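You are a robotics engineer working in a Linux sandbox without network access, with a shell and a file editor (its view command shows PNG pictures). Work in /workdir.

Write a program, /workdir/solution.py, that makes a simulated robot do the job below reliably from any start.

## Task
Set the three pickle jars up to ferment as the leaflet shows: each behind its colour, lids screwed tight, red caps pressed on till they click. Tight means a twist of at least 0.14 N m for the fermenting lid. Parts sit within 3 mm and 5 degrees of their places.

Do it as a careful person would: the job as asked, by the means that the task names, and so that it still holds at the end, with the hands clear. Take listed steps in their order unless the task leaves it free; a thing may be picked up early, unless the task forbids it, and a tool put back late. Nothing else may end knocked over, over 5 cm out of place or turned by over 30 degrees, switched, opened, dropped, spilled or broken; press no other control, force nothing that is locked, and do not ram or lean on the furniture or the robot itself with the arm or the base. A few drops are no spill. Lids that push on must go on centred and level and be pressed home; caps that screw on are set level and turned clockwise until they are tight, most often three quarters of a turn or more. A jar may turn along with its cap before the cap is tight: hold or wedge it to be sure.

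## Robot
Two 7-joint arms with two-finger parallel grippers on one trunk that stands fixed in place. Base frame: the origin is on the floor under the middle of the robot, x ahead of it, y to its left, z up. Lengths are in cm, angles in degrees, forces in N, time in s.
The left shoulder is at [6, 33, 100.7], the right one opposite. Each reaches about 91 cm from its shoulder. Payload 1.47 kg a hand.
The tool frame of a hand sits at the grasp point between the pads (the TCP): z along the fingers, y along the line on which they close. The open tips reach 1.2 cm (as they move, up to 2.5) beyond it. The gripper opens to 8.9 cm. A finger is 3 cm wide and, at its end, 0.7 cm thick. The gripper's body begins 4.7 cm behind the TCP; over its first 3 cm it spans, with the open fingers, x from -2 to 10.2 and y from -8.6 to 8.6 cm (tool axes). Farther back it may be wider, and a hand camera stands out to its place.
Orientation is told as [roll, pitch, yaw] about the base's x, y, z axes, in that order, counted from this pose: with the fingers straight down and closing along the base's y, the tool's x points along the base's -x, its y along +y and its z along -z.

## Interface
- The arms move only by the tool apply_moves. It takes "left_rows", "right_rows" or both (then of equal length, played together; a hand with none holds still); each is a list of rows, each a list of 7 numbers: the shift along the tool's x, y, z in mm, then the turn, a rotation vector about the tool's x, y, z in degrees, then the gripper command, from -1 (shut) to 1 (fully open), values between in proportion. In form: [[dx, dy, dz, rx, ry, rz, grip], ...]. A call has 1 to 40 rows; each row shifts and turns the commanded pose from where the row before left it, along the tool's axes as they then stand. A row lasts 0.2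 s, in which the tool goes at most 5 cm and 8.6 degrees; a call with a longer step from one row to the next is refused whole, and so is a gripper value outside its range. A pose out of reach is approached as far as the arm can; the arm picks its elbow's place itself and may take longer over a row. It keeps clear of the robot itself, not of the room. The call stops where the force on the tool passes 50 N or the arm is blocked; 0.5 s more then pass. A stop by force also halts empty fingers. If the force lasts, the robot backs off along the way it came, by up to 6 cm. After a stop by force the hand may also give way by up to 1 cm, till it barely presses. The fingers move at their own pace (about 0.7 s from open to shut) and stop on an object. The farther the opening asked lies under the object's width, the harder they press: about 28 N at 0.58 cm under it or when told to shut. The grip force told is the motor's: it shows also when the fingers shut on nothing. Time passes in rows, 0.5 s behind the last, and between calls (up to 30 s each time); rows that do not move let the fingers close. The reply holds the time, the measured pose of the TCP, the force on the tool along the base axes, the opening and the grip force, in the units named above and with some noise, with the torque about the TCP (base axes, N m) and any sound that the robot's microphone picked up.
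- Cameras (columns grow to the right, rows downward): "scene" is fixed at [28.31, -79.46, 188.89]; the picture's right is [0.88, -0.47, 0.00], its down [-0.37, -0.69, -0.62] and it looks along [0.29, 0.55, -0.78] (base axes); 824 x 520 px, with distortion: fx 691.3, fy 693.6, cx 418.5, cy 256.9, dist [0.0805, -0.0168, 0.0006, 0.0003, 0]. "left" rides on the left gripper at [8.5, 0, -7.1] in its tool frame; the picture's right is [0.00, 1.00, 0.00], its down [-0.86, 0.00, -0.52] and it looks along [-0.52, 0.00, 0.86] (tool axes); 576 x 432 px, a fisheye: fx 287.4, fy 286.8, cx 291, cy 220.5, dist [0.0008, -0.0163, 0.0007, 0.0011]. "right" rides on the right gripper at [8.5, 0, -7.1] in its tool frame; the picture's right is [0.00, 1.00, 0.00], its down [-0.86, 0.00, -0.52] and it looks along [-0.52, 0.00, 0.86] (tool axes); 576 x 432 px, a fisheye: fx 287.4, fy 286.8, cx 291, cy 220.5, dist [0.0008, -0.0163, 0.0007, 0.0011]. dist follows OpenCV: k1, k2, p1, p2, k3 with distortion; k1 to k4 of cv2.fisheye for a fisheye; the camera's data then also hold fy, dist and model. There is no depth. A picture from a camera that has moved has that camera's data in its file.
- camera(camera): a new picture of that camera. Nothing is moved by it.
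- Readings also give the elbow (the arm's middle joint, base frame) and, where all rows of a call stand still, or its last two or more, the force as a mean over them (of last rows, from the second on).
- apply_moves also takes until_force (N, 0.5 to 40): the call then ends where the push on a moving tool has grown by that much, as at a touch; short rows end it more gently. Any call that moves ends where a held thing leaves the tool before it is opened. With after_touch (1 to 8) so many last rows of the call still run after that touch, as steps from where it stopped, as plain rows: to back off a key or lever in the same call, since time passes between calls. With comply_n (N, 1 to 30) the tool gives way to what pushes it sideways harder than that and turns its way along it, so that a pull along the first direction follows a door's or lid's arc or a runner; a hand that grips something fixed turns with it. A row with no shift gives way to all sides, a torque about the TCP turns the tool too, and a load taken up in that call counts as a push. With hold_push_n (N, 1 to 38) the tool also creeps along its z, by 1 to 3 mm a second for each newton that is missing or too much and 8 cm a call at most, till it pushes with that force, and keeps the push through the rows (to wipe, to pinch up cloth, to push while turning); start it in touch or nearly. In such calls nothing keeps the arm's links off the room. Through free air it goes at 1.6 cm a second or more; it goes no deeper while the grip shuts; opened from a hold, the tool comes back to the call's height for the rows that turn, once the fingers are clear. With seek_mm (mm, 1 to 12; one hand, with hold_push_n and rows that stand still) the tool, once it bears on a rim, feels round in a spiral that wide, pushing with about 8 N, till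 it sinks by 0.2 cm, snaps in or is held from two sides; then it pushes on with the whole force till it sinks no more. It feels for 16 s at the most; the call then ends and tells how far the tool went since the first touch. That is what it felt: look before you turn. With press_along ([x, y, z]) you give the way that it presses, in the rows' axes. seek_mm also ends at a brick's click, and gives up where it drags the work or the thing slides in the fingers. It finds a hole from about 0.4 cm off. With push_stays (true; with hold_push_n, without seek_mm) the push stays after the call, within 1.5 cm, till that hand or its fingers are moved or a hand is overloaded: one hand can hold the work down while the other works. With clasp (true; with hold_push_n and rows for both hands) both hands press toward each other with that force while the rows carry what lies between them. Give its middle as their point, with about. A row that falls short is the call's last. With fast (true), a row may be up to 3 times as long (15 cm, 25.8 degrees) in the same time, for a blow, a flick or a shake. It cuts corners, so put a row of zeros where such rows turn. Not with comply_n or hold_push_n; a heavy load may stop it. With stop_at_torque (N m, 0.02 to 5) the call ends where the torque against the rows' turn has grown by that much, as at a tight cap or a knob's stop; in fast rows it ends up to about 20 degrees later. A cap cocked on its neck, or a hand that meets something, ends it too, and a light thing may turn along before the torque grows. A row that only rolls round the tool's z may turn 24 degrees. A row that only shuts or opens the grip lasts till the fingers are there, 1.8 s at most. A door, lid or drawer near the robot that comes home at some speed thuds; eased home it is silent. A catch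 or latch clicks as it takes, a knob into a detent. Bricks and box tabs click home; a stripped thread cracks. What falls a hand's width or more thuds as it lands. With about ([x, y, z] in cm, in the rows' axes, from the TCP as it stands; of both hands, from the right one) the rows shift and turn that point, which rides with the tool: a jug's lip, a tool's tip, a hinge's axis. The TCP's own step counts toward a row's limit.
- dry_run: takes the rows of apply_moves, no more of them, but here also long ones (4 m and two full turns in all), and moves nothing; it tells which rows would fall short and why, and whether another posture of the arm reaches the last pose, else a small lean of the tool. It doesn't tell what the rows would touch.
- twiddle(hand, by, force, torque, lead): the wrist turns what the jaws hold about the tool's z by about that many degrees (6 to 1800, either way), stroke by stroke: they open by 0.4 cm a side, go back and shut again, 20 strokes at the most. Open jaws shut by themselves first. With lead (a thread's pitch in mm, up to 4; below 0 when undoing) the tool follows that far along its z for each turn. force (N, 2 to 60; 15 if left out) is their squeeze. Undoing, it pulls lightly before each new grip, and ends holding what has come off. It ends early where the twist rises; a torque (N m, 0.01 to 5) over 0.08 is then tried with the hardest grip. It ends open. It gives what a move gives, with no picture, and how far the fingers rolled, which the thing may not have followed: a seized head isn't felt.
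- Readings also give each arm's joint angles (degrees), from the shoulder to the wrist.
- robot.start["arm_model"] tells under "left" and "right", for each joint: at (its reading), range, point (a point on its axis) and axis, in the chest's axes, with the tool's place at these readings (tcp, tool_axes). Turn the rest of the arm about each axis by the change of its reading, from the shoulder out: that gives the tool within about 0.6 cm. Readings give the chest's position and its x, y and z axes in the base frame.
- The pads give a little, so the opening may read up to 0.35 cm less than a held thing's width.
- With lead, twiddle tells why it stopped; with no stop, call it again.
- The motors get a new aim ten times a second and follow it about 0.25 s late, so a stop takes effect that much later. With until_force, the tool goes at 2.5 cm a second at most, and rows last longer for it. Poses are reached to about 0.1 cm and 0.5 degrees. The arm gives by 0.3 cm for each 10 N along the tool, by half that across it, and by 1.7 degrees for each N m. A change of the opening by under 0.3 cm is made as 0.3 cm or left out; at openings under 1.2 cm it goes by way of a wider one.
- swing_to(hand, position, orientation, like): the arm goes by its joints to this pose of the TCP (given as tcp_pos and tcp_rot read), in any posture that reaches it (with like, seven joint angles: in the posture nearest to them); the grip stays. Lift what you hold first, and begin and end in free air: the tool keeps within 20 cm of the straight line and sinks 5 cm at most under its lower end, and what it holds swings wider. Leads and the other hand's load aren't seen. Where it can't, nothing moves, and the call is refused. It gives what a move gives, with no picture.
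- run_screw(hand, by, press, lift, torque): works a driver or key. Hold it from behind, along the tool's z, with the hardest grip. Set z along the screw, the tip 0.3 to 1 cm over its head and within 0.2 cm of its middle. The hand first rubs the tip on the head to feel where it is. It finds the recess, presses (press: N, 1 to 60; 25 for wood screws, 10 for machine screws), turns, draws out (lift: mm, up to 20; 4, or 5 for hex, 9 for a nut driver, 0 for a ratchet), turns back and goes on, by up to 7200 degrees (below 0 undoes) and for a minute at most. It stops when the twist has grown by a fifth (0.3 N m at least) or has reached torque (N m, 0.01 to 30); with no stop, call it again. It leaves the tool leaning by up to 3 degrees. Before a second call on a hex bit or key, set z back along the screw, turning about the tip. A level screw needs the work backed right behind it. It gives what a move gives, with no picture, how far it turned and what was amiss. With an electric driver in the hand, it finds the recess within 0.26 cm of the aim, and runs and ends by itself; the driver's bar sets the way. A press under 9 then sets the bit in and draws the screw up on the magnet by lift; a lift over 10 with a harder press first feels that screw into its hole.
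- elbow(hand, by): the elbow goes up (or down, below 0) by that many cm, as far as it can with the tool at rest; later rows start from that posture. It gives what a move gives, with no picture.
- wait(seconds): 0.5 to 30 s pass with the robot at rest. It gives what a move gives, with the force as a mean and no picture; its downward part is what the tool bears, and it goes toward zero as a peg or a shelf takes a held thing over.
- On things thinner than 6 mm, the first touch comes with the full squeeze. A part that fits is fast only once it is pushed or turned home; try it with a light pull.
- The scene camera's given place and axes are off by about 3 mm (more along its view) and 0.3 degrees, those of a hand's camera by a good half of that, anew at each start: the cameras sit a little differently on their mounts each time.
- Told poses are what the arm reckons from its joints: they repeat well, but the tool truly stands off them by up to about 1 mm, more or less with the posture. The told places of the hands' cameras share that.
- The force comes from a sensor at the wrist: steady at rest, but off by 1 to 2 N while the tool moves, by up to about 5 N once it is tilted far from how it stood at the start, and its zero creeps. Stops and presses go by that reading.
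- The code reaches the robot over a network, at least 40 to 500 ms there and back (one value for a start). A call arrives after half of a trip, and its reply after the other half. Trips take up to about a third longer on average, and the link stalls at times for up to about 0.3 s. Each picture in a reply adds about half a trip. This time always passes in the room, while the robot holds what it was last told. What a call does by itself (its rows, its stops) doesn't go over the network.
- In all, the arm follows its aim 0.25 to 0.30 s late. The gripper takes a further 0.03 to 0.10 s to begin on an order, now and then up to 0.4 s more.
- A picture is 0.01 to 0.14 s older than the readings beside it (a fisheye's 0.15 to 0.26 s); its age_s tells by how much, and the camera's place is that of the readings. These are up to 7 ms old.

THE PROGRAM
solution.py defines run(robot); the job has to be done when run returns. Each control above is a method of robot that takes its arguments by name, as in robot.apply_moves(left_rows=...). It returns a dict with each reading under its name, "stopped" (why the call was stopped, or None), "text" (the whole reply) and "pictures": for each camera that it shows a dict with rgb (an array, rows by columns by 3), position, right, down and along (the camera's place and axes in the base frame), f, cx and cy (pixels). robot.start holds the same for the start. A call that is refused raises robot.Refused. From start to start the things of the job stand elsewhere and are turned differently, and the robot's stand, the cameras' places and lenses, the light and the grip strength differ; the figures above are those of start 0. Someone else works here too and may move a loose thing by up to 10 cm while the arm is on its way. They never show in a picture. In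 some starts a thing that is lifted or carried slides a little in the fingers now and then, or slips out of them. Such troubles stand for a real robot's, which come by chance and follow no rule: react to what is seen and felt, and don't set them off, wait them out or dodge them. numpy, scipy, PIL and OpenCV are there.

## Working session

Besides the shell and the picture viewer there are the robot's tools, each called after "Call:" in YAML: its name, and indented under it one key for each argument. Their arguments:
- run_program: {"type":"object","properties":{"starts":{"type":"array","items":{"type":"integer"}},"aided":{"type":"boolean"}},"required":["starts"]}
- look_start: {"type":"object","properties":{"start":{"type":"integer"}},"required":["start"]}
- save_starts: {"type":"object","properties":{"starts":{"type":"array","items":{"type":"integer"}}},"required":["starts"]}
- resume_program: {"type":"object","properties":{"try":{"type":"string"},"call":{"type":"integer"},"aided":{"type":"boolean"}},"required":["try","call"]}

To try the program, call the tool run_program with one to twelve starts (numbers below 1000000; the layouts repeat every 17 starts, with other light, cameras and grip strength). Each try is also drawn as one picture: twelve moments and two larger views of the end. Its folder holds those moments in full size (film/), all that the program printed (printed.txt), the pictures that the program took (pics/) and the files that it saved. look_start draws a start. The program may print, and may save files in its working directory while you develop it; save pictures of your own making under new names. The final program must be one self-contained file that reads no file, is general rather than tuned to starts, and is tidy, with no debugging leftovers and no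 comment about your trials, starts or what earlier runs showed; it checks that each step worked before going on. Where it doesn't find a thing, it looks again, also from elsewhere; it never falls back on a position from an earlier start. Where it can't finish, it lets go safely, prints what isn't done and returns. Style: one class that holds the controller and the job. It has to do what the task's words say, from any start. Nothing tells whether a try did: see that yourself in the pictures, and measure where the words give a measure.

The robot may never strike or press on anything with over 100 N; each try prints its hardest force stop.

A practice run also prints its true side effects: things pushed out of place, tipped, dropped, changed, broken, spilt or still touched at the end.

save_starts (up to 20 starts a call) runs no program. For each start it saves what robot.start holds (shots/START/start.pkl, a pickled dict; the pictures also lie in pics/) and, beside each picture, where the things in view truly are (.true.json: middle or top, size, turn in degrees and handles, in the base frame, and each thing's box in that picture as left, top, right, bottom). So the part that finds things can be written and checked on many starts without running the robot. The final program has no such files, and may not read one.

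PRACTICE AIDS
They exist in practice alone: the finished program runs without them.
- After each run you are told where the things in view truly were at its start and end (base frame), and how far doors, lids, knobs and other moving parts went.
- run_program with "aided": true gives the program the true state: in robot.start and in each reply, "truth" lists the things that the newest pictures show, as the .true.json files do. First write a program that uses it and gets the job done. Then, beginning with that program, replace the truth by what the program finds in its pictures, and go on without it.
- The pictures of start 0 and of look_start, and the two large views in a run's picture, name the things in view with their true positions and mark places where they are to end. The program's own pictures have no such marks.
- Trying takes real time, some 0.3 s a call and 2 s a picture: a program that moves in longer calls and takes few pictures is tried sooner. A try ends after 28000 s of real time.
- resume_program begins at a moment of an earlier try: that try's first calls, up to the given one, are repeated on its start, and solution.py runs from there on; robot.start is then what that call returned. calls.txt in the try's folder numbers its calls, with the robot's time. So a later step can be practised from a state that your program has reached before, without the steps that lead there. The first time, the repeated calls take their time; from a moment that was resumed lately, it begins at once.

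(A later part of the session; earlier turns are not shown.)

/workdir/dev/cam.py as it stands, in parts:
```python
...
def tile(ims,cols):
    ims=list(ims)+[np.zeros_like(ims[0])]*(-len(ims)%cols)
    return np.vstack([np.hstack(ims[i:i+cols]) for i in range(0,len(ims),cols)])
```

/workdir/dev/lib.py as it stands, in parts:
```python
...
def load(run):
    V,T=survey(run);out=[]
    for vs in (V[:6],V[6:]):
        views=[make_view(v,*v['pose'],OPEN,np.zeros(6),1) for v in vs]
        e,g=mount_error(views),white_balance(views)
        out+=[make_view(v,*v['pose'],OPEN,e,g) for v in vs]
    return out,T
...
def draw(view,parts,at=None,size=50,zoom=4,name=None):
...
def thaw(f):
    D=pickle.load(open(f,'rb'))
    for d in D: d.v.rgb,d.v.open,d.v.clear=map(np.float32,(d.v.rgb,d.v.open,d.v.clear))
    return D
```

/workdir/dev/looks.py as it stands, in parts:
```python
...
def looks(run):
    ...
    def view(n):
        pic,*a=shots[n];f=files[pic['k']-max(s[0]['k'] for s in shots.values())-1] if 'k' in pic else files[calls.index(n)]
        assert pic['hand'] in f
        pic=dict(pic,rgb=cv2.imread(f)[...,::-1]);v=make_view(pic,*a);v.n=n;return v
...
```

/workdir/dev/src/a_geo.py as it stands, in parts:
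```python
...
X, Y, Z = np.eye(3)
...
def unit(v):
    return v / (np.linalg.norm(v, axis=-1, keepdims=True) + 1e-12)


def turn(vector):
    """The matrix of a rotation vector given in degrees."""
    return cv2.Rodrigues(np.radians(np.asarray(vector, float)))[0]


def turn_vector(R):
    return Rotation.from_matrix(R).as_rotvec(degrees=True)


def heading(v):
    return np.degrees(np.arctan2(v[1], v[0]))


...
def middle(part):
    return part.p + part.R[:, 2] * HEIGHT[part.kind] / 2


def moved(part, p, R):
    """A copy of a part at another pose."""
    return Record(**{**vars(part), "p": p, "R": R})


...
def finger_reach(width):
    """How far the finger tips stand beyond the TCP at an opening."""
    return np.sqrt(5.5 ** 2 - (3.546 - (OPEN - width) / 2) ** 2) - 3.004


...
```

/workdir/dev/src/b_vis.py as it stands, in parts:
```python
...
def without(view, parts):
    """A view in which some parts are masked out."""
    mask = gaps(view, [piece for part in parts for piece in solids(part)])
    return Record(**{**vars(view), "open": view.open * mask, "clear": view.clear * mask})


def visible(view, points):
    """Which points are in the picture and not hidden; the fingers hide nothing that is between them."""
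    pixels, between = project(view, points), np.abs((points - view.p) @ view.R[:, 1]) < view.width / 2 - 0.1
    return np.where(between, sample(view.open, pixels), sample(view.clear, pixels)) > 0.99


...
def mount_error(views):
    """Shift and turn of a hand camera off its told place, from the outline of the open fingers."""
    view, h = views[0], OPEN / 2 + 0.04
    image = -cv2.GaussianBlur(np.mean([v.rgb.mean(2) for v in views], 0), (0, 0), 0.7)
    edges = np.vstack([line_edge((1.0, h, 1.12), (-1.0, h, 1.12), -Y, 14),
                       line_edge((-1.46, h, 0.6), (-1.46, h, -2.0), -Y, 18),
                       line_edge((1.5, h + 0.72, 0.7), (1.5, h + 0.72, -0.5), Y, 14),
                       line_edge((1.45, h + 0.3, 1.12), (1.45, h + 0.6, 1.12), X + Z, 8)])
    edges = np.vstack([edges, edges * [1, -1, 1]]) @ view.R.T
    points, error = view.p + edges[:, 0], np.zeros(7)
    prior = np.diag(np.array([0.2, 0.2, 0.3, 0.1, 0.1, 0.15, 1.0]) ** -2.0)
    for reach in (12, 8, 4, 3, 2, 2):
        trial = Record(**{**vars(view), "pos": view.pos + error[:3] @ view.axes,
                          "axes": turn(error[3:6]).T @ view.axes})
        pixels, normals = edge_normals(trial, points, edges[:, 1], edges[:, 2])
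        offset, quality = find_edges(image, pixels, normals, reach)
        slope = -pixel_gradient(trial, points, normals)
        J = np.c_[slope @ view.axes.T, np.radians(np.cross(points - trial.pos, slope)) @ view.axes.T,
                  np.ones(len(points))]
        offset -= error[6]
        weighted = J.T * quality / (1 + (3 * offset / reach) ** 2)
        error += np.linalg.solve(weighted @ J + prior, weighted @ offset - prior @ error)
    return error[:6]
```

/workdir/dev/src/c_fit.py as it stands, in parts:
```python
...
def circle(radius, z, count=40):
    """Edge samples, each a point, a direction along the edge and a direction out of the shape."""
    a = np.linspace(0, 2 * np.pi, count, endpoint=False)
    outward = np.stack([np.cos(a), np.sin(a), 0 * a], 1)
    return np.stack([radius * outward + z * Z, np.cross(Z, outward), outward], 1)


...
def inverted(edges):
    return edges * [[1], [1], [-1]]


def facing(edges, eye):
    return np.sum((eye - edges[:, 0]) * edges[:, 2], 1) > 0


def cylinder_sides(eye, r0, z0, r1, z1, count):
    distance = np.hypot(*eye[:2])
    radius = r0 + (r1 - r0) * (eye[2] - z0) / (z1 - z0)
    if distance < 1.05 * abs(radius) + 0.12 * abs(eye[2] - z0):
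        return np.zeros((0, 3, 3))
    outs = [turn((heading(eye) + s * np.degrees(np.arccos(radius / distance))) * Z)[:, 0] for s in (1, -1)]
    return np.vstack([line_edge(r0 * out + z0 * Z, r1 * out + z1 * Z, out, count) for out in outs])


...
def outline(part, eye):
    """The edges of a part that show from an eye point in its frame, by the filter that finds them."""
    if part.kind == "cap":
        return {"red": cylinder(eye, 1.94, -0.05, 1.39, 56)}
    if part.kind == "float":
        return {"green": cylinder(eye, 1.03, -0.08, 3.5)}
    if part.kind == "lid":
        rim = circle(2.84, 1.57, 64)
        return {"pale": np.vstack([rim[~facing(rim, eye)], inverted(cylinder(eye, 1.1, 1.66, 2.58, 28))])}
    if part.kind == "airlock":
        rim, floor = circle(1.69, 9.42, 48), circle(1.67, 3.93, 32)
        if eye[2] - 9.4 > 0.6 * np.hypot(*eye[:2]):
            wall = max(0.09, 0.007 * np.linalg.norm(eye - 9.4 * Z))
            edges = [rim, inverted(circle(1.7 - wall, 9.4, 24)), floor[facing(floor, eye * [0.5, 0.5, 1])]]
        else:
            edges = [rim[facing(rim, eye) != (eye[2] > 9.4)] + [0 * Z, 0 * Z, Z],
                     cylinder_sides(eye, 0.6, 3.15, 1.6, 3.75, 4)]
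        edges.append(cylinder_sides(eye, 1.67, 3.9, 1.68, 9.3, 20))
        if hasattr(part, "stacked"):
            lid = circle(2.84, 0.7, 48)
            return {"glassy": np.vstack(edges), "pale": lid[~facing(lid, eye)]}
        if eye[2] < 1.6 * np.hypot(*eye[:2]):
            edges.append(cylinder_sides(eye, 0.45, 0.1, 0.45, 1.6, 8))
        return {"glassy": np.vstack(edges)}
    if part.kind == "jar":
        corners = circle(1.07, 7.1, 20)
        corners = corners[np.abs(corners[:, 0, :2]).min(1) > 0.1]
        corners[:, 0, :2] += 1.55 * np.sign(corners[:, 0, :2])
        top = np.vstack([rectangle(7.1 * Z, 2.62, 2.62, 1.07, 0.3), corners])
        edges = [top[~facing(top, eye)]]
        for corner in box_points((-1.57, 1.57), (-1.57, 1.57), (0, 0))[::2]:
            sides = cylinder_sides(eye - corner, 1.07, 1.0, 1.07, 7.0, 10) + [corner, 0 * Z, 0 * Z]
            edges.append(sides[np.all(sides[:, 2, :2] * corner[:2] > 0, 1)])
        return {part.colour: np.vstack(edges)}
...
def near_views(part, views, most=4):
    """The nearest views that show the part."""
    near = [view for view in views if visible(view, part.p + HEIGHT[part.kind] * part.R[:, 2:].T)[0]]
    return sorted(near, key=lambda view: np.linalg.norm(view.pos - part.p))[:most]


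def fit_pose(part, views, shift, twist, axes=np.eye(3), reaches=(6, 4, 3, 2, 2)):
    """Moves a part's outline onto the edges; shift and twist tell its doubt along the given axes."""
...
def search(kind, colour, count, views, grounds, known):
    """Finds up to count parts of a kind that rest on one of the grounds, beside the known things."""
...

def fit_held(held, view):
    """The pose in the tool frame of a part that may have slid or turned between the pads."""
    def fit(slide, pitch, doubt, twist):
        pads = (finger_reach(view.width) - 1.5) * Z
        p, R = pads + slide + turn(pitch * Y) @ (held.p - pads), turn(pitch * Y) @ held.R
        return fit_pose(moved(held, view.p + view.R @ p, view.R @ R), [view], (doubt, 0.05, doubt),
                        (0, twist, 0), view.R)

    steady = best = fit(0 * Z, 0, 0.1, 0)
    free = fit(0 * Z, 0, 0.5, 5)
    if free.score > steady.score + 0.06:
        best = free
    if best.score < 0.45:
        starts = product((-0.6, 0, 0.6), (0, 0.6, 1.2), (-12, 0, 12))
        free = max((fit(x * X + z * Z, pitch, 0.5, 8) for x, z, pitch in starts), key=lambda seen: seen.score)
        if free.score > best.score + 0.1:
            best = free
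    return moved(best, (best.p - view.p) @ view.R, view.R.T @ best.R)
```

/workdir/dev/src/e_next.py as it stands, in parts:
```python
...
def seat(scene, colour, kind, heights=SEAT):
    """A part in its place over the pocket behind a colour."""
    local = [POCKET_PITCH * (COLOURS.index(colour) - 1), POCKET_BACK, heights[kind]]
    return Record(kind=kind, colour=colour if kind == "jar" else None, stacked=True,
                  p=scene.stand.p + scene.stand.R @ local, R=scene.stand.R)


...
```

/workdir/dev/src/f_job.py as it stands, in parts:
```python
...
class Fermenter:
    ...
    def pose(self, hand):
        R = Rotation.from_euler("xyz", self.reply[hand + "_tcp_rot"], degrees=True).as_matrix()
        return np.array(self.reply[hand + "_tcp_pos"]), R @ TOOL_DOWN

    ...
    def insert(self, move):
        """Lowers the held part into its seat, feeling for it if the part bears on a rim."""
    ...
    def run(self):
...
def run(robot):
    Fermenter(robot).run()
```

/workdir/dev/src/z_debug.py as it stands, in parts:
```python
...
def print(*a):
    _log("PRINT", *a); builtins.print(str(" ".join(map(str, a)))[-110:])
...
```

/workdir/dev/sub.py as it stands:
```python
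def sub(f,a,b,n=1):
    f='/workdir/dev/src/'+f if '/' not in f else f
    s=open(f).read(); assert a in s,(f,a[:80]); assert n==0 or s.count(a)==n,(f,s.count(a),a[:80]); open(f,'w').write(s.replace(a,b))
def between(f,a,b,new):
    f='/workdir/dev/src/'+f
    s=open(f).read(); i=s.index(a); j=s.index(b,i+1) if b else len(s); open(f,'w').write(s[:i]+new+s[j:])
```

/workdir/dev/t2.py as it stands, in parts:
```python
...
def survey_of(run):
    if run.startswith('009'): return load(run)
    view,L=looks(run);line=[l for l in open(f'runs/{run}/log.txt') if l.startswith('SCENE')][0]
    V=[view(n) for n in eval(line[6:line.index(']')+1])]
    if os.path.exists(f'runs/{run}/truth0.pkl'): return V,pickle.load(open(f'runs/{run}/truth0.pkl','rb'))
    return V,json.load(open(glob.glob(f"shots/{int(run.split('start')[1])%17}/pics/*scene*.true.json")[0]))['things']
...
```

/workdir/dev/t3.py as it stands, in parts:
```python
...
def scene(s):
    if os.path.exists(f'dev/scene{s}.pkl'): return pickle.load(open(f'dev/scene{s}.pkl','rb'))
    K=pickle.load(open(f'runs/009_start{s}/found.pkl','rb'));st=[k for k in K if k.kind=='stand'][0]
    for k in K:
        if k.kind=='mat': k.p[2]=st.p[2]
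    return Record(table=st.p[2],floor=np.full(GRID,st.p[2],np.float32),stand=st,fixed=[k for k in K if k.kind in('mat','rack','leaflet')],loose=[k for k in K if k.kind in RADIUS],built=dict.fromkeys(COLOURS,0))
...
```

```bash
cd /workdir && export OMP_NUM_THREADS=1 OPENBLAS_NUM_THREADS=1; python3 - <<'E'
import sys; sys.path.insert(0,'dev')
from sub import *
between('c_fit.py','''    if part.kind == "airlock":
        rim, floor''','''    if part.kind == "jar":
        corners''','''    if part.kind == "airlock":
        rim, floor, mark = circle(1.69, 9.38, 48), circle(1.68, 3.93, 32), circle(1.71, 6.51, 72)
        if eye[2] - 9.4 > 0.6 * np.hypot(*eye[:2]):
            edges = [rim, inverted(circle(1.51, 9.4, 24)), floor[facing(floor, eye * [0.5, 0.5, 1])]]
        else:
            edges = [rim[facing(rim, eye) != (eye[2] > 9.4)] + [0 * Z, 0 * Z, Z],
                     cylinder_sides(eye, 0.6, 3.15, 1.6, 3.75, 4)]
        edges.append(cylinder_sides(eye, 1.67, 3.9, 1.68, 9.3, 20))
        if eye[2] < 1.6 * np.hypot(*eye[:2]):
            edges.append(cylinder_sides(eye, 0.45, 0.1, 0.45, 1.6, 8))
        return {"glassy": np.vstack(edges), "dark line": thin_line(mark[facing(mark, 0.7 * eye)], eye)}
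''')
sub('c_fit.py','''def cylinder_sides(''','''def thin_line(edges, eye):
    """Both flanks of a line that is about a pixel wide."""
    across = 0.0028 * np.cross(edges[:, 1], eye - edges[:, 0])
    return np.vstack([np.stack([edges[:, 0] + s * across, edges[:, 1], s * unit(across)], 1) for s in (1, -1)])


def cylinder_sides(''')
between('c_fit.py','def fit_held','','''def fit_held(held, view):
    """The pose in the tool frame of a held part; it changes only if the part has clearly slid or turned."""
    def placed(slide, pitch):
        pads = (finger_reach(view.width) - 1.5) * Z
        p, R = pads + turn(pitch * Y) @ (held.p - pads), turn(pitch * Y) @ held.R
        return moved(held, view.p + view.R @ p - slide * Z, view.R @ R)

    axes = turn(heading(view.R[:, 1]) * Z)
    steady = fit_pose(placed(0, 0), [view], (HS, HS, HS), (0, 0, 0), axes, (3, 2, 2))
    slid = [fit_pose(placed(slide, 0), [view], (HS, HS, 0.5), (0, 0, 0), axes) for slide in (0, 0.5, 1.0)]
    turned = [fit_pose(placed(slide, pitch), [view], (HS, HF, 0.5), (4, 0, 0), axes)
              for slide, pitch in product((0, 0.7), (0, -7, 7, -16, 16))]
    best = steady
    for trials, lead in ((slid, L1), (turned, L2)):
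        rival = max(trials, key=lambda seen: seen.score)
        if rival.score > best.score + lead:
            best = rival
    if best is steady:
        return moved(steady, held.p, held.R)
    return moved(best, (best.p - view.p) @ view.R * [1, 0, 1] + held.p * Y, view.R.T @ best.R)
HS,HF,L1,L2=0.02,0.1,0.06,0.1
''')
E
cat > dev/t6.py <<'E'
import sys; sys.path.insert(0,'dev')
import lib
from looks import *
for a in sys.argv[2:]: exec(a,vars(lib))
D=thaw('/tmp/held.pkl')
for kind in sys.argv[1].split(','):
  for slide,pitch in ((0,0),(.5,0),(0,4),(0,-8),(.3,12)):
    rows=[];bad=[]
    for i,d in enumerate(D):
        if d.nominal.kind!=kind or (d.run,d.n) in (('014_start2',58),('014_start2',60),('014_start7',112),('014_start7',114)): continue
        if (slide or pitch) and i%3: continue
        v,h=d.v,d.nominal;pads=(finger_reach(v.width)-1.5)*Z
        g=moved(h,pads+turn(pitch*Y)@(h.p-pads)+slide*Z@v.R,turn(pitch*Y)@h.R)
        r=fit_held(g,v);f=unit(np.cross(Z,v.R[:,1]));e=v.R@(r.p-h.p);lean=np.degrees(np.arctan2(h.R[0,2],-h.R[2,2]))
        rows.append([e@f,e[2],turn_vector(r.R@h.R.T)[1],r.score,r.p is not g.p])
        if abs(e@f)>.2 or abs(e[2])>.3 : bad.append(f'{d.run[9:]}#{d.n} L{lean:.0f} {np.array(rows[-1][:4])}')
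    rows=np.array(rows);print(kind,slide,pitch,len(rows),'changed',rows[:,4].sum(),'rms',np.sqrt((rows[:,:3]**2).mean(0)),'score',rows[:,3].mean().round(2),rows[:,3].min().round(2),'bad',len(bad),*bad[:4])
E
python3 dev/t6.py airlock,jar & python3 dev/t6.py lid,float,cap > /tmp/b.txt; wait; cat /tmp/b.txt
```

```text
lid 0 0 72 changed 1.0 rms [0.02 0.   0.08] score 0.73 0.62 bad 0
lid 0.5 0 24 changed 24.0 rms [0.01 0.03 0.  ] score 0.72 0.58 bad 0
lid 0 4 24 changed 24.0 rms [0.1  0.08 0.69] score 0.74 0.68 bad 0
lid 0 -8 24 changed 24.0 rms [0.1  0.09 0.77] score 0.74 0.68 bad 0
lid 0.3 12 24 changed 24.0 rms [0.07 0.07 0.61] score 0.74 0.65 bad 0
float 0 0 67 changed 5.0 rms [0.11 0.12 1.71] score 0.64 0.35 bad 3 15#462 L44 [ -0.76  -0.85 -12.46   0.66] 2#362 L12 [-0.23 -0.33 -1.26  0.7 ] 2#382 L34 [-0.42 -0.21 -6.32  0.53]
float 0.5 0 24 changed 24.0 rms [0.04 0.1  0.45] score 0.64 0.47 bad 0
float 0 4 24 changed 24.0 rms [0.22 0.3  3.59] score 0.66 0.45 bad 5 0#388 L98 [ 0.27 -0.2   4.    0.49] 15#464 L44 [ -0.65  -0.71 -10.25   0.64] 3#371 L24 [-0.01 -0.47  3.4   0.63] 5#389 L24 [-0.09 -0.36  1.89  0.63]
float 0 -8 24 changed 24.0 rms [0.19 0.26 3.61] score 0.66 0.46 bad 4 15#464 L44 [-0.54 -0.44 -8.    0.61] 3#371 L24 [ 0.03 -0.37  3.33  0.62] 8#386 L44 [ -0.71  -0.86 -12.62   0.62] 9#342 L12 [-0.21 -0.32  0.2   0.75]
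float 0.3 12 24 changed 24.0 rms [0.11 0.2  1.52] score 0.66 0.47 bad 4 0#388 L98 [ 0.27 -0.23  2.42  0.5 ] 14#338 L24 [ 0.15  0.36 -0.84  0.47] 15#464 L44 [-0.18 -0.4  -2.38  0.62] 3#371 L24 [ 0.03 -0.34  2.77  0.63]
cap 0 0 54 changed 14.0 rms [0.08 0.13 1.23] score 0.75 0.65 bad 3 15#477 L16 [-0.16 -0.33 -3.47  0.82] 2#421 L0 [-0.22 -0.23 -2.87  0.77] 2#423 L0 [-0.38 -0.42 -6.31  0.73]
cap 0.5 0 18 changed 18.0 rms [0.08 0.14 1.66] score 0.76 0.69 bad 1 2#423 L0 [-0.29 -0.31 -5.8   0.71]
cap 0 4 18 changed 9.0 rms [0.14 0.14 3.23] score 0.74 0.6 bad 1 2#423 L0 [-0.33 -0.37 -4.99  0.74]
cap 0 -8 18 changed 18.0 rms [0.13 0.2  3.22] score 0.77 0.7 bad 3 2#423 L0 [-0.36 -0.4  -5.85  0.74] 6#417 L8 [-0.26 -0.33 -8.    0.75] 8#411 L8 [-0.29 -0.37 -8.    0.71]
cap 0.3 12 18 changed 18.0 rms [0.06 0.13 1.79] score 0.77 0.65 bad 0Traceback (most recent call last):
  File "/workdir/dev/t6.py", line 14, in <module>
    r=fit_held(g,v);f=unit(np.cross(Z,v.R[:,1]));e=v.R@(r.p-h.p);lean=np.degrees(np.arctan2(h.R[0,2],-h.R[2,2]))
  File "/workdir/dev/src/c_fit.py", line 367, in fit_held
    turned = [fit_pose(placed(slide, pitch), [view], (HS, HF, 0.5), (4, 0, 0), axes)
              ~~~~~~~~^^^^^^^^^^^^^^^^^^^^^^^^^^^^^^^^^^^^^^^^^^^^^^^^^^^^^^^^^^^^^^
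  File "/workdir/dev/src/c_fit.py", line 126, in fit_pose
    found = match_edges(part, view, reach)
  File "/workdir/dev/src/c_fit.py", line 104, in match_edges
    edges = edges[visible(view, part.p + edges[:, 0])]
                  ~~~~~~~^^^^^^^^^^^^^^^^^^^^^^^^^^^^
  File "/workdir/dev/src/b_vis.py", line 62, in visible
    return np.where(between, sample(view.open, pixels), sample(view.clear, pixels)) > 0.99
                             ~~~~~~^^^^^^^^^^^^^^^^^^^
  File "/workdir/dev/src/b_vis.py", line 25, in sample
    return sample(image, grid[None])[0]
           ~~~~~~^^^^^^^^^^^^^^^^^^^
  File "/workdir/dev/src/b_vis.py", line 26, in sample
    return cv2.remap(image, grid, None, cv2.INTER_LINEAR, borderMode=cv2.BORDER_CONSTANT)
           ~~~~~~~~~^^^^^^^^^^^^^^^^^^^^^^^^^^^^^^^^^^^^^^^^^^^^^^^^^^^^^^^^^^^^^^^^^^^^^
cv2.error: OpenCV(4.12.0) /io/opencv/modules/imgproc/src/imgwarp.cpp:1703: error: (-215:Assertion failed) !_map1.empty() in function 'remap'
```

```bash
cd /workdir && export OMP_NUM_THREADS=1 OPENBLAS_NUM_THREADS=1; python3 - <<'E'
import sys; sys.path.insert(0,'dev')
from sub import *
sub('c_fit.py','''        edges = edges[visible(view, part.p + edges[:, 0])]
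        if len(edges):
''','''        edges = edges[visible(view, part.p + edges[:, 0])] if len(edges) else edges
        if len(edges):
''')
sub('c_fit.py','''(HS, HS, 0.5), (0, 0, 0)''','''(0.02, 0.02, 0.5), (0, 0, 0)''')
E
python3 dev/t6.py airlock,jar HS=.1 & python3 dev/t6.py float,cap HS=.1 > /tmp/b.txt; wait; cat /tmp/b.txt;  python3 dev/looks.py 70 3 4 014_start2 421 423 362 382 014_start15 462 477 014_start8 386 014_start3 371
```

```text
airlock 0 0 79 changed 2.0 rms [0.23 0.05 1.67] score 0.6 0.38 bad 2 14#273 L28 [0.31 0.18 0.23 0.45] 14#275 L28 [ -2.     0.39 -14.84   0.38]
airlock 0.5 0 25 changed 21.0 rms [0.04 0.22 0.19] score 0.58 0.38 bad 4 11#255 L38 [0.   0.5  0.   0.72] 15#288 L28 [-0.    0.5   0.    0.67] 2#298 L60 [-0.    0.5   0.    0.43] 5#320 L38 [-0.    0.5   0.    0.38]
airlock 0 4 25 changed 21.0 rms [0.25 0.15 1.8 ] score 0.61 0.41 bad 9 11#255 L38 [-0.24  0.05 -1.05  0.74] 11#283 L38 [0.38 0.19 2.23 0.59] 14#273 L28 [ 0.25  0.18 -0.27  0.45] 15#368 L102 [0.51 0.07 4.   0.73]
airlock 0 -8 25 changed 25.0 rms [0.36 0.16 2.48] score 0.61 0.4 bad 7 15#368 L102 [-0.35  0.08 -1.47  0.82] 15#407 L72 [-0.23  0.09 -1.3   0.75] 2#298 L60 [1.25 0.08 7.74 0.49] 7#325 L82 [-0.21  0.03 -1.37  0.69]
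airlock 0.3 12 25 changed 23.0 rms [0.43 0.33 3.54] score 0.61 0.43 bad 8 11#283 L38 [0.54 0.22 3.21 0.58] 14#273 L28 [ 0.27  0.19 -0.15  0.45] 15#407 L72 [-0.24  0.1  -1.33  0.75] 2#298 L60 [ 1.92  0.42 12.    0.47]
jar 0 0 70 changed 0.0 rms [0. 0. 0.] score 0.6 0.4 bad 0
jar 0.5 0 23 changed 23.0 rms [0.03 0.05 0.18] score 0.61 0.53 bad 0
jar 0 4 23 changed 3.0 rms [0.46 0.04 3.73] score 0.58 0.47 bad 20 0#64 L16 [0.49 0.01 4.   0.56] 0#83 L24 [0.5  0.01 4.   0.47] 1#80 L8 [0.49 0.01 4.   0.64] 11#36 L8 [0.5  0.02 4.   0.6 ]
jar 0 -8 23 changed 23.0 rms [0.06 0.05 0.6 ] score 0.63 0.55 bad 0
jar 0.3 12 23 changed 23.0 rms [0.08 0.07 0.62] score 0.63 0.55 bad 0
float 0 0 67 changed 4.0 rms [0.11 0.12 1.72] score 0.65 0.38 bad 3 15#462 L44 [ -0.77  -0.88 -12.64   0.66] 2#362 L12 [-0.25 -0.4  -0.8   0.71] 2#382 L34 [-0.42 -0.22 -6.21  0.55]
float 0.5 0 24 changed 22.0 rms [0.04 0.18 0.32] score 0.64 0.45 bad 2 0#367 L24 [-0.    0.5   0.    0.62] 9#389 L116 [0.   0.5  0.   0.45]
float 0 4 24 changed 23.0 rms [0.21 0.27 3.5 ] score 0.66 0.45 bad 4 0#388 L98 [0.27 0.07 4.   0.48] 15#464 L44 [ -0.65  -0.7  -10.22   0.64] 3#371 L24 [ 0.03 -0.33  2.8   0.64] 8#386 L44 [ -0.67  -0.67 -11.68   0.63]
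float 0 -8 24 changed 21.0 rms [0.2  0.15 3.4 ] score 0.65 0.36 bad 3 14#338 L24 [-0.56  0.07 -8.    0.36] 15#464 L44 [-0.55  0.07 -8.    0.56] 8#386 L44 [-0.56  0.08 -8.    0.55]
float 0.3 12 24 changed 24.0 rms [0.09 0.18 1.4 ] score 0.66 0.47 bad 2 14#338 L24 [ 0.15  0.36 -0.82  0.47] 15#464 L44 [-0.18 -0.35 -2.39  0.63]
cap 0 0 54 changed 2.0 rms [0.03 0.06 0.49] score 0.75 0.64 bad 1 15#477 L16 [-0.17 -0.33 -3.59  0.82]
cap 0.5 0 18 changed 18.0 rms [0.08 0.13 1.54] score 0.76 0.69 bad 1 2#423 L0 [-0.3  -0.32 -6.01  0.71]
cap 0 4 18 changed 2.0 rms [0.16 0.1  4.01] score 0.74 0.68 bad 1 2#423 L0 [-0.33 -0.37 -5.1   0.74]
cap 0 -8 18 changed 16.0 rms [0.14 0.17 3.58] score 0.77 0.69 bad 4 11#420 L16 [-0.28  0.03 -8.    0.79] 2#423 L0 [-0.26 -0.29 -3.87  0.73] 7#557 L16 [-0.27  0.03 -8.    0.69] 8#411 L8 [-0.29 -0.37 -8.    0.71]
cap 0.3 12 18 changed 18.0 rms [0.06 0.13 1.84] score 0.77 0.65 bad 0
```

View /workdir/dev/a.png

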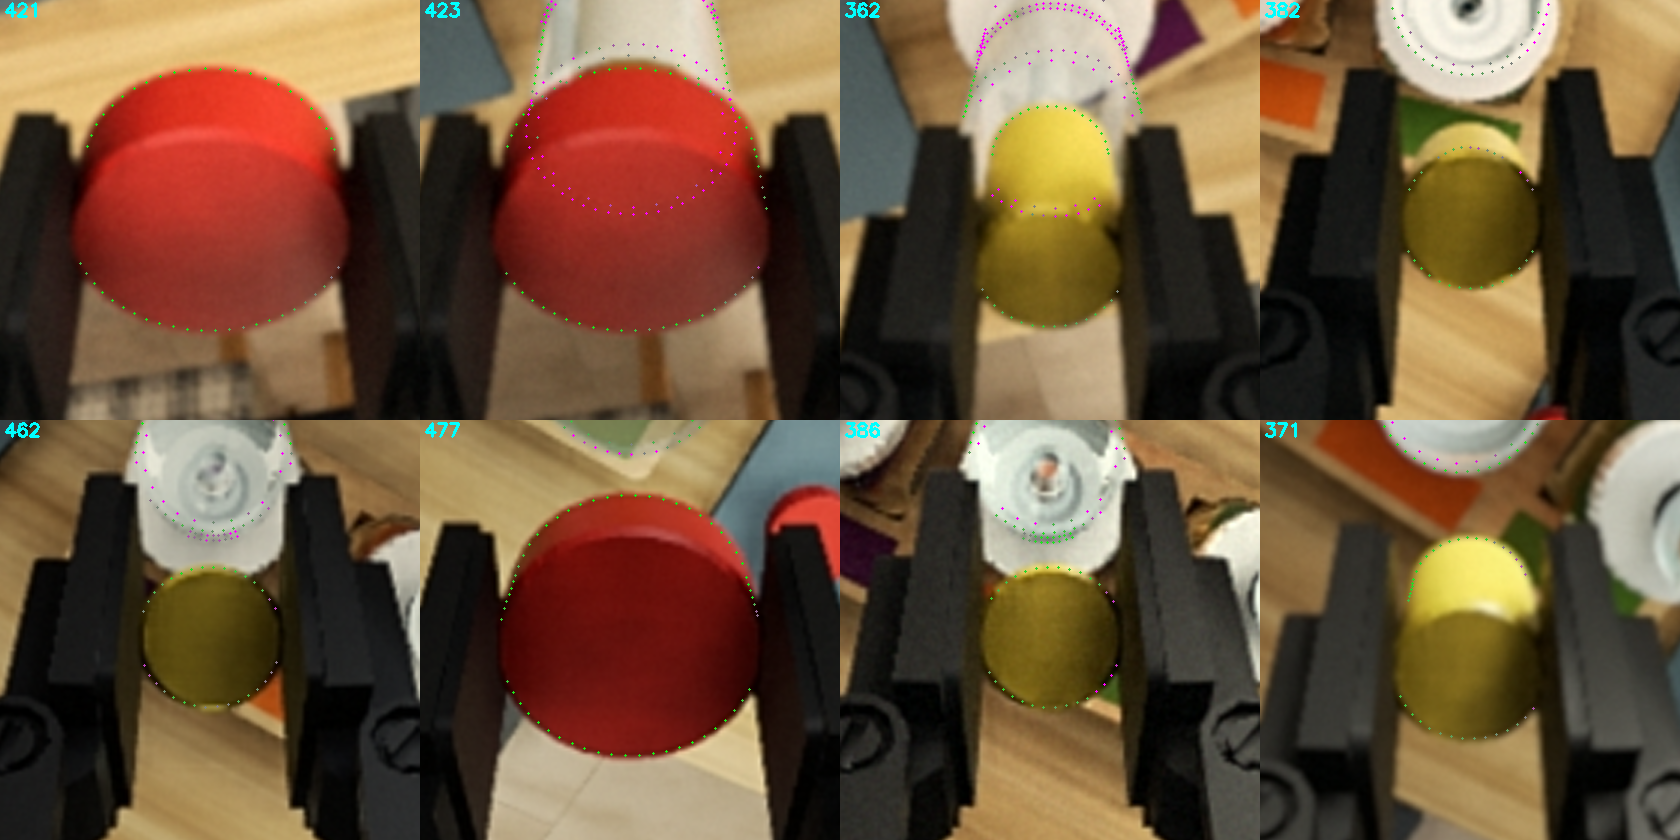

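```bash
cd /workdir && export OMP_NUM_THREADS=1 OPENBLAS_NUM_THREADS=1; python3 - <<'E'
import sys; sys.path.insert(0,'dev')
from sub import *
sub('c_fit.py','''(HS, HS, HS), (0, 0, 0), axes, (3, 2, 2))''','''(HS, HS, HS), (0, 0, 0), axes, (4, 3, 2, 2))''')
E
python3 dev/t6.py airlock,jar HS=.1 L2=.2 | cut -c1-250 & python3 dev/t6.py lid,float,cap HS=.1 L2=.2 | cut -c1-250 > /tmp/b.txt; wait; cat /tmp/b.txt
```

```text
airlock 0 0 79 changed 0.0 rms [0. 0. 0.] score 0.6 0.37 bad 0
airlock 0.5 0 25 changed 13.0 rms [0.04 0.35 0.19] score 0.58 0.38 bad 12 0#303 L28 [-0.   0.5  0.   0.5] 11#255 L38 [0.   0.5  0.   0.73] 11#283 L38 [-0.    0.5   0.    0.52] 15#288 L28 [-0.    0.5   0.    0.67]
airlock 0 4 25 changed 4.0 rms [0.47 0.13 3.69] score 0.49 0.25 bad 22 0#303 L28 [0.52 0.   4.   0.33] 0#328 L28 [0.52 0.   4.   0.4 ] 11#255 L38 [ 0.52 -0.    4.    0.55] 11#283 L38 [0.53 0.   4.   0.45]
airlock 0 -8 25 changed 16.0 rms [0.67 0.29 5.33] score 0.56 0.24 bad 15 11#283 L38 [-1.05  0.1  -8.    0.54] 11#316 L72 [-1.04  0.   -8.    0.5 ] 14#273 L28 [-1.06  0.12 -8.    0.34] 15#368 L102 [-0.35  0.08 -1.47  0.82]
airlock 0.3 12 25 changed 20.0 rms [0.68 0.37 5.45] score 0.58 0.28 bad 10 11#283 L38 [0.54 0.22 3.21 0.58] 11#316 L72 [ 1.53  0.56 12.    0.52] 14#273 L28 [ 0.27  0.19 -0.15  0.45] 15#407 L72 [-0.24  0.1  -1.33  0.75]
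jar 0 0 70 changed 0.0 rms [0. 0. 0.] score 0.6 0.4 bad 0
jar 0.5 0 23 changed 23.0 rms [0.01 0.05 0.  ] score 0.6 0.44 bad 0
jar 0 4 23 changed 0.0 rms [0.5  0.01 4.  ] score 0.56 0.45 bad 23 0#64 L16 [0.49 0.01 4.   0.57] 0#83 L24 [0.5  0.01 4.   0.49] 1#58 L0 [0.49 0.02 4.   0.45] 1#80 L8 [0.49 0.01 4.   0.67]
jar 0 -8 23 changed 21.0 rms [0.3  0.06 2.43] score 0.62 0.46 bad 2 0#83 L24 [-1.    0.08 -8.    0.46] 3#79 L24 [-1.02  0.09 -8.    0.51]
jar 0.3 12 23 changed 23.0 rms [0.08 0.07 0.62] score 0.63 0.55 bad 0
lid 0 0 72 changed 0.0 rms [0. 0. 0.] score 0.74 0.63 bad 0
lid 0.5 0 24 changed 24.0 rms [0.01 0.03 0.  ] score 0.72 0.58 bad 0
lid 0 4 24 changed 9.0 rms [0.14 0.05 3.21] score 0.64 0.48 bad 0
lid 0 -8 24 changed 24.0 rms [0.1  0.08 0.68] score 0.74 0.68 bad 0
lid 0.3 12 24 changed 24.0 rms [0.07 0.07 0.63] score 0.74 0.65 bad 0
float 0 0 67 changed 3.0 rms [0.05 0.03 0.76] score 0.65 0.39 bad 1 2#382 L34 [-0.42 -0.22 -6.21  0.55]
float 0.5 0 24 changed 21.0 rms [0.   0.19 0.  ] score 0.64 0.45 bad 3 0#367 L24 [-0.    0.5   0.    0.66] 3#371 L24 [0.   0.5  0.   0.61] 9#389 L116 [0.   0.5  0.   0.45]
float 0 4 24 changed 14.0 rms [0.23 0.21 3.37] score 0.61 0.36 bad 10 0#367 L24 [ 0.28 -0.    4.    0.58] 0#388 L98 [0.27 0.07 4.   0.48] 1#367 L24 [ 0.29 -0.01  4.    0.42] 14#338 L24 [ 0.28 -0.01  4.    0.36]
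float 0 -8 24 changed 20.0 rms [0.23 0.15 3.77] score 0.65 0.35 bad 4 14#338 L24 [-0.56  0.07 -8.    0.35] 14#467 L12 [-0.54  0.04 -8.    0.48] 15#464 L44 [-0.55  0.07 -8.    0.56] 8#386 L44 [-0.56  0.08 -8.    0.55]
float 0.3 12 24 changed 23.0 rms [0.25 0.23 3.73] score 0.65 0.35 bad 3 0#388 L98 [ 0.79 -0.72 12.    0.35] 14#338 L24 [ 0.84  0.34 12.    0.36] 15#464 L44 [-0.18 -0.35 -2.39  0.63]
cap 0 0 54 changed 0.0 rms [0. 0. 0.] score 0.74 0.64 bad 0
cap 0.5 0 18 changed 18.0 rms [0.   0.08 0.  ] score 0.74 0.6 bad 0
cap 0 4 18 changed 0.0 rms [0.15 0.01 4.  ] score 0.73 0.64 bad 0
cap 0 -8 18 changed 6.0 rms [0.25 0.16 7.08] score 0.71 0.53 bad 14 0#430 L24 [-0.31 -0.43 -8.    0.54] 0#460 L24 [-0.29  0.03 -8.    0.76] 11#420 L16 [-0.28  0.03 -8.    0.81] 11#447 L32 [-0.31  0.05 -8.    0.78]
cap 0.3 12 18 changed 14.0 rms [0.22 0.19 5.92] score 0.74 0.5 bad 4 0#430 L24 [ 0.47  0.3  12.    0.56] 15#506 L16 [ 0.41  0.32 12.    0.64] 2#470 L16 [ 0.45  0.32 12.    0.6 ] 3#451 L24 [ 0.47  0.34 12.    0.5 ]
```

```bash
cd /workdir && export OMP_NUM_THREADS=1 OPENBLAS_NUM_THREADS=1; python3 - <<'E'
import sys; sys.path.insert(0,'dev')
from sub import *
between('c_fit.py','def fit_held','','''def fit_held(held, views, lead):
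    """The pose in the tool frame of a held part; another pose must beat the given one by a lead."""
    up = views[-1].R[2]
    axes = np.array([np.cross(Y, up), Y, up]).T
    views = [changed(view, pos=(view.pos - view.p) @ view.R, axes=view.axes @ view.R, p=0 * Z, R=np.eye(3))
             for view in views]

    def fit(slide, pitch, shift, twist):
        pads = (finger_reach(views[-1].width) - 1.5) * Z
        start = moved(held, pads + turn(pitch * Y) @ (held.p - pads) - slide * up, turn(pitch * Y) @ held.R)
        return fit_pose(start, views, shift, (0, twist, 0), axes, (5, 3, 2, 2))

    steady = fit(0, 0, (HS, HS, HS), 0)
    slid = [fit(slide, 0, (HS/2, HS, 0.5), 0) for slide in (0, 0.5, 1.0)]
    turned = [fit(slide, pitch, (HF, HS, 0.5), 4) for slide, pitch in product((0, 0.7), (0, -6, 6, -14, 14))]
    best = steady
    for trials, least in ((slid, L1), (turned, lead)):
        rival = max(trials, key=lambda seen: seen.score)
        if rival.score > best.score + least and np.linalg.norm(rival.p - best.p) > 0.25:
            best = rival
    return held if best is steady else moved(best, best.p * [1, 0, 1] + held.p * Y, best.R)
HS,HF,L1,L2=0.05,0.1,0.04,0.1
''')
sub('a_geo.py','''def moved(part, p, R):
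    """A copy of a part at another pose."""
    return Record(**{**vars(part), "p": p, "R": R})
''','''def changed(record, **fields):
    return Record(**{**vars(record), **fields})


def moved(part, p, R):
    return changed(part, p=p, R=R)
''')
sub('b_vis.py','''Record(**{**vars(view), "open": view.open * mask, "clear": view.clear * mask})''','''changed(view, open=view.open * mask, clear=view.clear * mask)''')
sub('b_vis.py','''Record(**{**vars(view), "pos": view.pos + error[:3] @ view.axes,
                          "axes": turn(error[3:6]).T @ view.axes})''','''changed(view, pos=view.pos + error[:3] @ view.axes, axes=turn(error[3:6]).T @ view.axes)''')
E
cat > dev/t6.py <<'E'
import sys; sys.path.insert(0,'dev')
import lib
from looks import *
for a in sys.argv[2:]: exec(a,vars(lib))
D=thaw('/tmp/held.pkl')
for kind in sys.argv[1].split(','):
  for slide,pitch in ((0,0),(.5,0),(0,4),(0,-8),(.3,12)):
    rows=[];bad=[]
    for i,d in enumerate(D):
        if d.k!=2 or d.nominal.kind!=kind or (d.run,d.n) in (('014_start2',60),('014_start7',114)): continue
        if (slide or pitch) and i%3==0: continue
        v,h=d.v,d.nominal;pads=(finger_reach(v.width)-1.5)*Z
        g=moved(h,pads+turn(pitch*Y)@(h.p-pads)+slide*Z@v.R,turn(pitch*Y)@h.R)
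        r=fit_held(g,[D[i-1].v,v],lib.L2);f=unit(np.cross(Z,v.R[:,1]));e=v.R@(r.p-h.p);lean=np.degrees(np.arctan2(h.R[0,2],-h.R[2,2]))
        rows.append([e@f,e[2],turn_vector(r.R@h.R.T)[1],r is not g])
        if abs(e@f)>.25 or abs(e[2])>.3 : bad.append(f'{d.run[9:]}#{d.n} L{lean:.0f} {np.array(rows[-1][:3])}')
    rows=np.array(rows);print(kind,slide,pitch,len(rows),'changed',rows[:,3].sum(),'rms',np.sqrt((rows[:,:3]**2).mean(0)),'bad',len(bad),*bad[:3])
E
python3 dev/t6.py airlock,jar | cut -c1-250 & python3 dev/t6.py lid,float,cap | cut -c1-250 > /tmp/b.txt; wait; cat /tmp/b.txt
```

```text
airlock 0 0 37 changed 0.0 rms [0. 0. 0.] bad 0
airlock 0.5 0 25 changed 17.0 rms [0.04 0.29 0.15] bad 8 1#388 L62 [-0.   0.5  0. ] 11#257 L38 [0.  0.5 0. ] 15#268 L28 [-0.   0.5  0. ]
airlock 0 4 25 changed 23.0 rms [0.19 0.08 1.29] bad 2 2#300 L60 [ 0.64 -0.01  4.  ] 9#271 L38 [0.52 0.   4.  ]
airlock 0 -8 25 changed 22.0 rms [0.42 0.09 3.06] bad 4 14#275 L28 [-1.06  0.1  -8.  ] 2#300 L60 [0.93 0.08 5.68] 9#271 L38 [-1.04  0.1  -8.  ]
airlock 0.3 12 25 changed 24.0 rms [0.4  0.12 2.48] bad 1 2#300 L60 [ 1.92  0.42 12.  ]
jar 0 0 34 changed 0.0 rms [0. 0. 0.] bad 0
jar 0.5 0 22 changed 22.0 rms [0.01 0.05 0.  ] bad 0
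jar 0 4 22 changed 3.0 rms [0.46 0.03 3.72] bad 19 0#50 L8 [0.49 0.02 4.  ] 0#66 L16 [0.49 0.01 4.  ] 1#39 L8 [0.49 0.01 4.  ]
jar 0 -8 22 changed 20.0 rms [0.32 0.05 2.54] bad 3 3#60 L8 [-0.25  0.01 -1.46] 3#81 L24 [-1.02  0.09 -8.  ] 5#84 L32 [-1.02  0.09 -8.  ]
jar 0.3 12 22 changed 22.0 rms [0.08 0.04 0.76] bad 0
lid 0 0 36 changed 0.0 rms [0. 0. 0.] bad 0
lid 0.5 0 24 changed 24.0 rms [0.02 0.03 0.  ] bad 0
lid 0 4 24 changed 18.0 rms [0.13 0.09 2.11] bad 0
lid 0 -8 24 changed 4.0 rms [0.24 0.04 7.31] bad 13 0#102 L16 [-0.31  0.04 -8.  ] 0#157 L8 [-0.27  0.02 -8.  ] 14#94 L8 [-0.28  0.03 -8.  ]
lid 0.3 12 24 changed 24.0 rms [0.1  0.09 0.74] bad 0
float 0 0 32 changed 2.0 rms [0.03 0.08 0.13] bad 1 15#464 L44 [-0.03 -0.36  0.  ]
float 0.5 0 21 changed 21.0 rms [0.01 0.07 0.  ] bad 0
float 0 4 21 changed 17.0 rms [0.13 0.27 2.1 ] bad 12 0#348 L24 [-0.08 -0.31  1.06] 11#363 L12 [0.27 0.   4.  ] 14#325 L12 [0.27 0.   4.  ]
float 0 -8 21 changed 19.0 rms [0.19 0.25 2.67] bad 9 0#348 L24 [-0.08 -0.31  1.06] 2#384 L34 [-0.58  0.01 -8.  ] 2#408 L24 [-0.09 -0.33  1.64]
float 0.3 12 21 changed 21.0 rms [0.04 0.18 1.12] bad 2 7#506 L34 [-0.02 -0.39  2.78] 8#388 L44 [ 0.11 -0.34  2.86]
cap 0 0 27 changed 2.0 rms [0.07 0.09 0.84] bad 2 15#479 L16 [-0.13 -0.3  -1.97] 2#423 L0 [-0.33 -0.37 -3.88]
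cap 0.5 0 18 changed 18.0 rms [0.03 0.08 0.69] bad 0
cap 0 4 18 changed 1.0 rms [0.14 0.06 3.89] bad 0
cap 0 -8 18 changed 5.0 rms [0.27 0.17 7.54] bad 16 0#408 L16 [-0.29  0.03 -8.  ] 11#400 L24 [-0.31  0.05 -8.  ] 11#422 L16 [-0.28  0.03 -8.  ]
cap 0.3 12 18 changed 18.0 rms [0.04 0.11 1.15] bad 0
```

```bash
cd /workdir && export OMP_NUM_THREADS=1 OPENBLAS_NUM_THREADS=1; python3 - <<'E'
import sys; sys.path.insert(0,'dev')
from sub import *
between('c_fit.py','    steady = fit(0, 0','','''    steady = best = fit_pose(held, views, (0.04, 0.04, HS), (0, 0, 0), views[-1].axes.T, (5, 3, 2, 2))
    slid = [fit(slide, 0, (0.03, 0.04, 0.5), 0) for slide in (0, 0.5, 1.0)]
    turned = [fit(slide, pitch, (0.1, 0.04, 0.5), 4) for slide, pitch in product((0, 0.7), (0, -6, 6, -14, 14))]
    for trials, least in ((slid, lead / 3), (turned, lead)):
        rival = max(trials, key=lambda seen: seen.score)
        if rival.score > best.score + least:
            best = rival
    return held if best is steady else moved(best, best.p * [1, 0, 1] + held.p * Y, best.R)
HS,L2=0.15,0.1
''')
E
python3 dev/t6.py airlock,jar | cut -c1-200 & python3 dev/t6.py lid,float,cap | cut -c1-200 > /tmp/b.txt; wait; cat /tmp/b.txt
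```

```text
airlock 0 0 37 changed 0.0 rms [0. 0. 0.] bad 0
airlock 0.5 0 25 changed 8.0 rms [0.04 0.42 0.15] bad 17 0#278 L28 [-0.   0.5  0. ] 0#305 L28 [-0.   0.5  0. ] 1#269 L28 [0.  0.5 0. ]
airlock 0 4 25 changed 24.0 rms [0.18 0.09 1.13] bad 2 2#300 L60 [ 0.64 -0.01  4.  ] 9#271 L38 [0.4  0.2  2.52]
airlock 0 -8 25 changed 23.0 rms [0.34 0.08 2.59] bad 3 14#275 L28 [-1.06  0.1  -8.  ] 2#300 L60 [0.93 0.09 5.68] 3#306 L82 [-0.77  0.02 -8.  ]
airlock 0.3 12 25 changed 24.0 rms [0.4  0.12 2.48] bad 1 2#300 L60 [ 1.92  0.42 12.  ]
jar 0 0 34 changed 0.0 rms [0. 0. 0.] bad 0
jar 0.5 0 22 changed 21.0 rms [0.02 0.12 0.02] bad 1 3#81 L24 [0.  0.5 0. ]
jar 0 4 22 changed 12.0 rms [0.34 0.03 2.75] bad 10 11#71 L0 [0.48 0.02 4.  ] 14#38 L0 [0.49 0.01 4.  ] 14#56 L16 [0.5  0.01 4.  ]
jar 0 -8 22 changed 21.0 rms [0.24 0.06 1.9 ] bad 2 3#60 L8 [-0.26  0.   -1.47] 5#84 L32 [-1.02  0.09 -8.  ]
jar 0.3 12 22 changed 22.0 rms [0.08 0.04 0.77] bad 0
lid 0 0 36 changed 0.0 rms [0. 0. 0.] bad 0
lid 0.5 0 24 changed 22.0 rms [0.02 0.15 0.  ] bad 2 5#232 L24 [-0.   0.5  0. ] 9#196 L16 [-0.   0.5  0. ]
lid 0 4 24 changed 24.0 rms [0.11 0.09 0.71] bad 0
lid 0 -8 24 changed 24.0 rms [0.12 0.1  0.85] bad 0
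lid 0.3 12 24 changed 24.0 rms [0.09 0.09 0.69] bad 0
float 0 0 32 changed 1.0 rms [0.01 0.07 0.  ] bad 1 15#464 L44 [-0.03 -0.41  0.  ]
float 0.5 0 21 changed 14.0 rms [0.01 0.3  0.  ] bad 7 0#369 L24 [-0.   0.5  0. ] 14#325 L12 [0.  0.5 0. ] 14#340 L24 [0.  0.5 0. ]
float 0 4 21 changed 20.0 rms [0.09 0.27 1.5 ] bad 9 0#348 L24 [-0.08 -0.31  1.06] 2#384 L34 [0.29 0.02 4.  ] 2#408 L24 [-0.09 -0.33  1.65]
float 0 -8 21 changed 19.0 rms [0.18 0.24 2.67] bad 9 0#348 L24 [-0.08 -0.31  1.06] 2#384 L34 [-0.58  0.01 -8.  ] 2#408 L24 [-0.09 -0.33  1.65]
float 0.3 12 21 changed 21.0 rms [0.04 0.17 1.12] bad 2 7#506 L34 [-0.02 -0.39  2.77] 8#388 L44 [ 0.11 -0.34  2.88]
cap 0 0 27 changed 0.0 rms [0. 0. 0.] bad 0
cap 0.5 0 18 changed 8.0 rms [0.01 0.38 0.  ] bad 10 0#408 L16 [-0.   0.5  0. ] 11#422 L16 [0.  0.5 0. ] 15#479 L16 [-0.   0.5  0. ]
cap 0 4 18 changed 9.0 rms [0.11 0.12 2.93] bad 0
cap 0 -8 18 changed 11.0 rms [0.18 0.1  5.1 ] bad 7 15#479 L16 [-0.28  0.03 -8.  ] 2#447 L8 [-0.26  0.01 -8.  ] 2#472 L16 [-0.3   0.04 -8.  ]
cap 0.3 12 18 changed 18.0 rms [0.04 0.11 1.14] bad 0
```

```bash
cd /workdir && export OMP_NUM_THREADS=1 OPENBLAS_NUM_THREADS=1; cat > dev/lowers.py <<'E'
import sys,glob,re
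R={}
for d in [d for a in sys.argv[1:] for d in sorted(glob.glob(f'runs/{a}*'))]:
    kind=None
    for l in open(d+'/log.txt'):
        if l.startswith('PICK'): kind=re.search('jar|lid|airlock|float|cap',l).group();R.setdefault(kind,[]).append([]);on=1
        if l.startswith('SET_DOWN'): on=0
        if l.startswith(' lower') and on: R[kind][-1].append(l.split()[1].replace('0.','.'))
for k,v in R.items(): print(k,' '.join('/'.join(x) for x in v if x))
E
python3 dev/lowers.py 014; python3 dev/t6.py airlock HS=.08 | cut -c1-200 | head -2 & python3 dev/t6.py float,cap HS=.08 | cut -c1-200 | grep ' 0 [0-9][0-9] ch' ; wait
```

```text
float -.04 .08 -.04 .03 -.11 -.01 .01 -.15 .52/.52/.51/.51/.46 .10 .05 -.05 -.00 .11 .04 .01 .02 -.07 .10 -.06 .30 -.06 -.03 .02 .04 -.03 .07 -.01 -.00 -.04 .04 -.13
jar .41 .42 .41 .34 .38 .30 .38 .29 .30 .32 .33 .34 .37 .30 .30 2.98/2.97 .39 2.51/.41 .30 2.32/.28 .38 .40 2.29/.33 .37 .39 .37 .38 .33 2.35/.32 .37 .38 .36 .36 .37 .33 .34
lid .32 .34 .34 .38 .32 .32 .32 .33 .31 1.25/1.20 1.06/.27 .30 .31 .35 .26 .30 .34 .34 .27 .32 .27 .36 .39 .34 .40 .39 .36 .32 .36 .28 .34 .32 1.14/.30 .26 .30 .25
airlock .08 .28 .22 .09 .14 1.43/.08 1.47/.08 1.88/1.88 .22 .34 1.46/.07 .02 1.71/1.71/1.74/1.74/1.74/1.74 .39 2.02/2.02 .39 .17 1.91/1.91 .12 .27 .22 .27 .29 .34 1.98/1.98 .12 .18 .39 1.89/1.89 .00 .19 .35 1.87/1.87 .20 .11 1.79/1.79/1.61/1.61/.51
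cap .44 .40 .47 .48 .44 .47 .33 .59 .42 .40 .38 1.39/.40 .37 .46 .42 1.48/.45 .61 .55 .47 .44 1.55/1.53 .45 .46 .38 .44 .49 .49
float 0 0 32 changed 1.0 rms [0.01 0.07 0.  ] bad 1 15#464 L44 [-0.03 -0.41  0.  ]
float 0.5 0 21 changed 21.0 rms [0.01 0.07 0.  ] bad 0
cap 0 0 27 changed 5.0 rms [0.06 0.09 0.75] bad 1 2#423 L0 [-0.33 -0.37 -3.89]
cap 0.5 0 18 changed 18.0 rms [0.01 0.07 0.  ] bad 0
airlock 0 0 37 changed 0.0 rms [0. 0. 0.] bad 0
airlock 0.5 0 25 changed 13.0 rms [0.04 0.35 0.15] bad 12 0#305 L28 [-0.   0.5  0. ] 1#388 L62 [-0.   0.5  0. ] 11#257 L38 [0.  0.5 0. ]
```

```bash
cd /workdir && export OMP_NUM_THREADS=1 OPENBLAS_NUM_THREADS=1; grep -h SCENE runs/01[34]*/log.txt | grep -v "'purple': 0, 'orange': 0, 'green': 0" | cut -c1-200 | wc -l; cat > dev/stackpics.py <<'E'
import sys; sys.path.insert(0,'dev')
from looks import *
ims=[]
for run in sys.argv[1:]:
    view,L=looks(run)
    for l in open(f'runs/{run}/log.txt'):
        if l.startswith('SCENE') and (': 3' in l or ': 4' in l):
            ns=eval(l[6:l.index(']')+1]);sc=pickle.load(open(f'runs/{run}/scene.pkl','rb'));V=[view(n) for n in ns[:12]]
            a=seat(sc,'orange','airlock')
            for v in near_views(a,V,3):
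                im=draw(v,[],at=middle(a),size=140,zoom=1.6);cv2.putText(im,f'{run} {v.n}',(4,16),0,.6,(255,255,0),2);ims.append(im)
            break
cv2.imwrite('dev/a.png',tile(ims,3))
E
python3 dev/stackpics.py 014_start14 014_start7
```

```text
21
```

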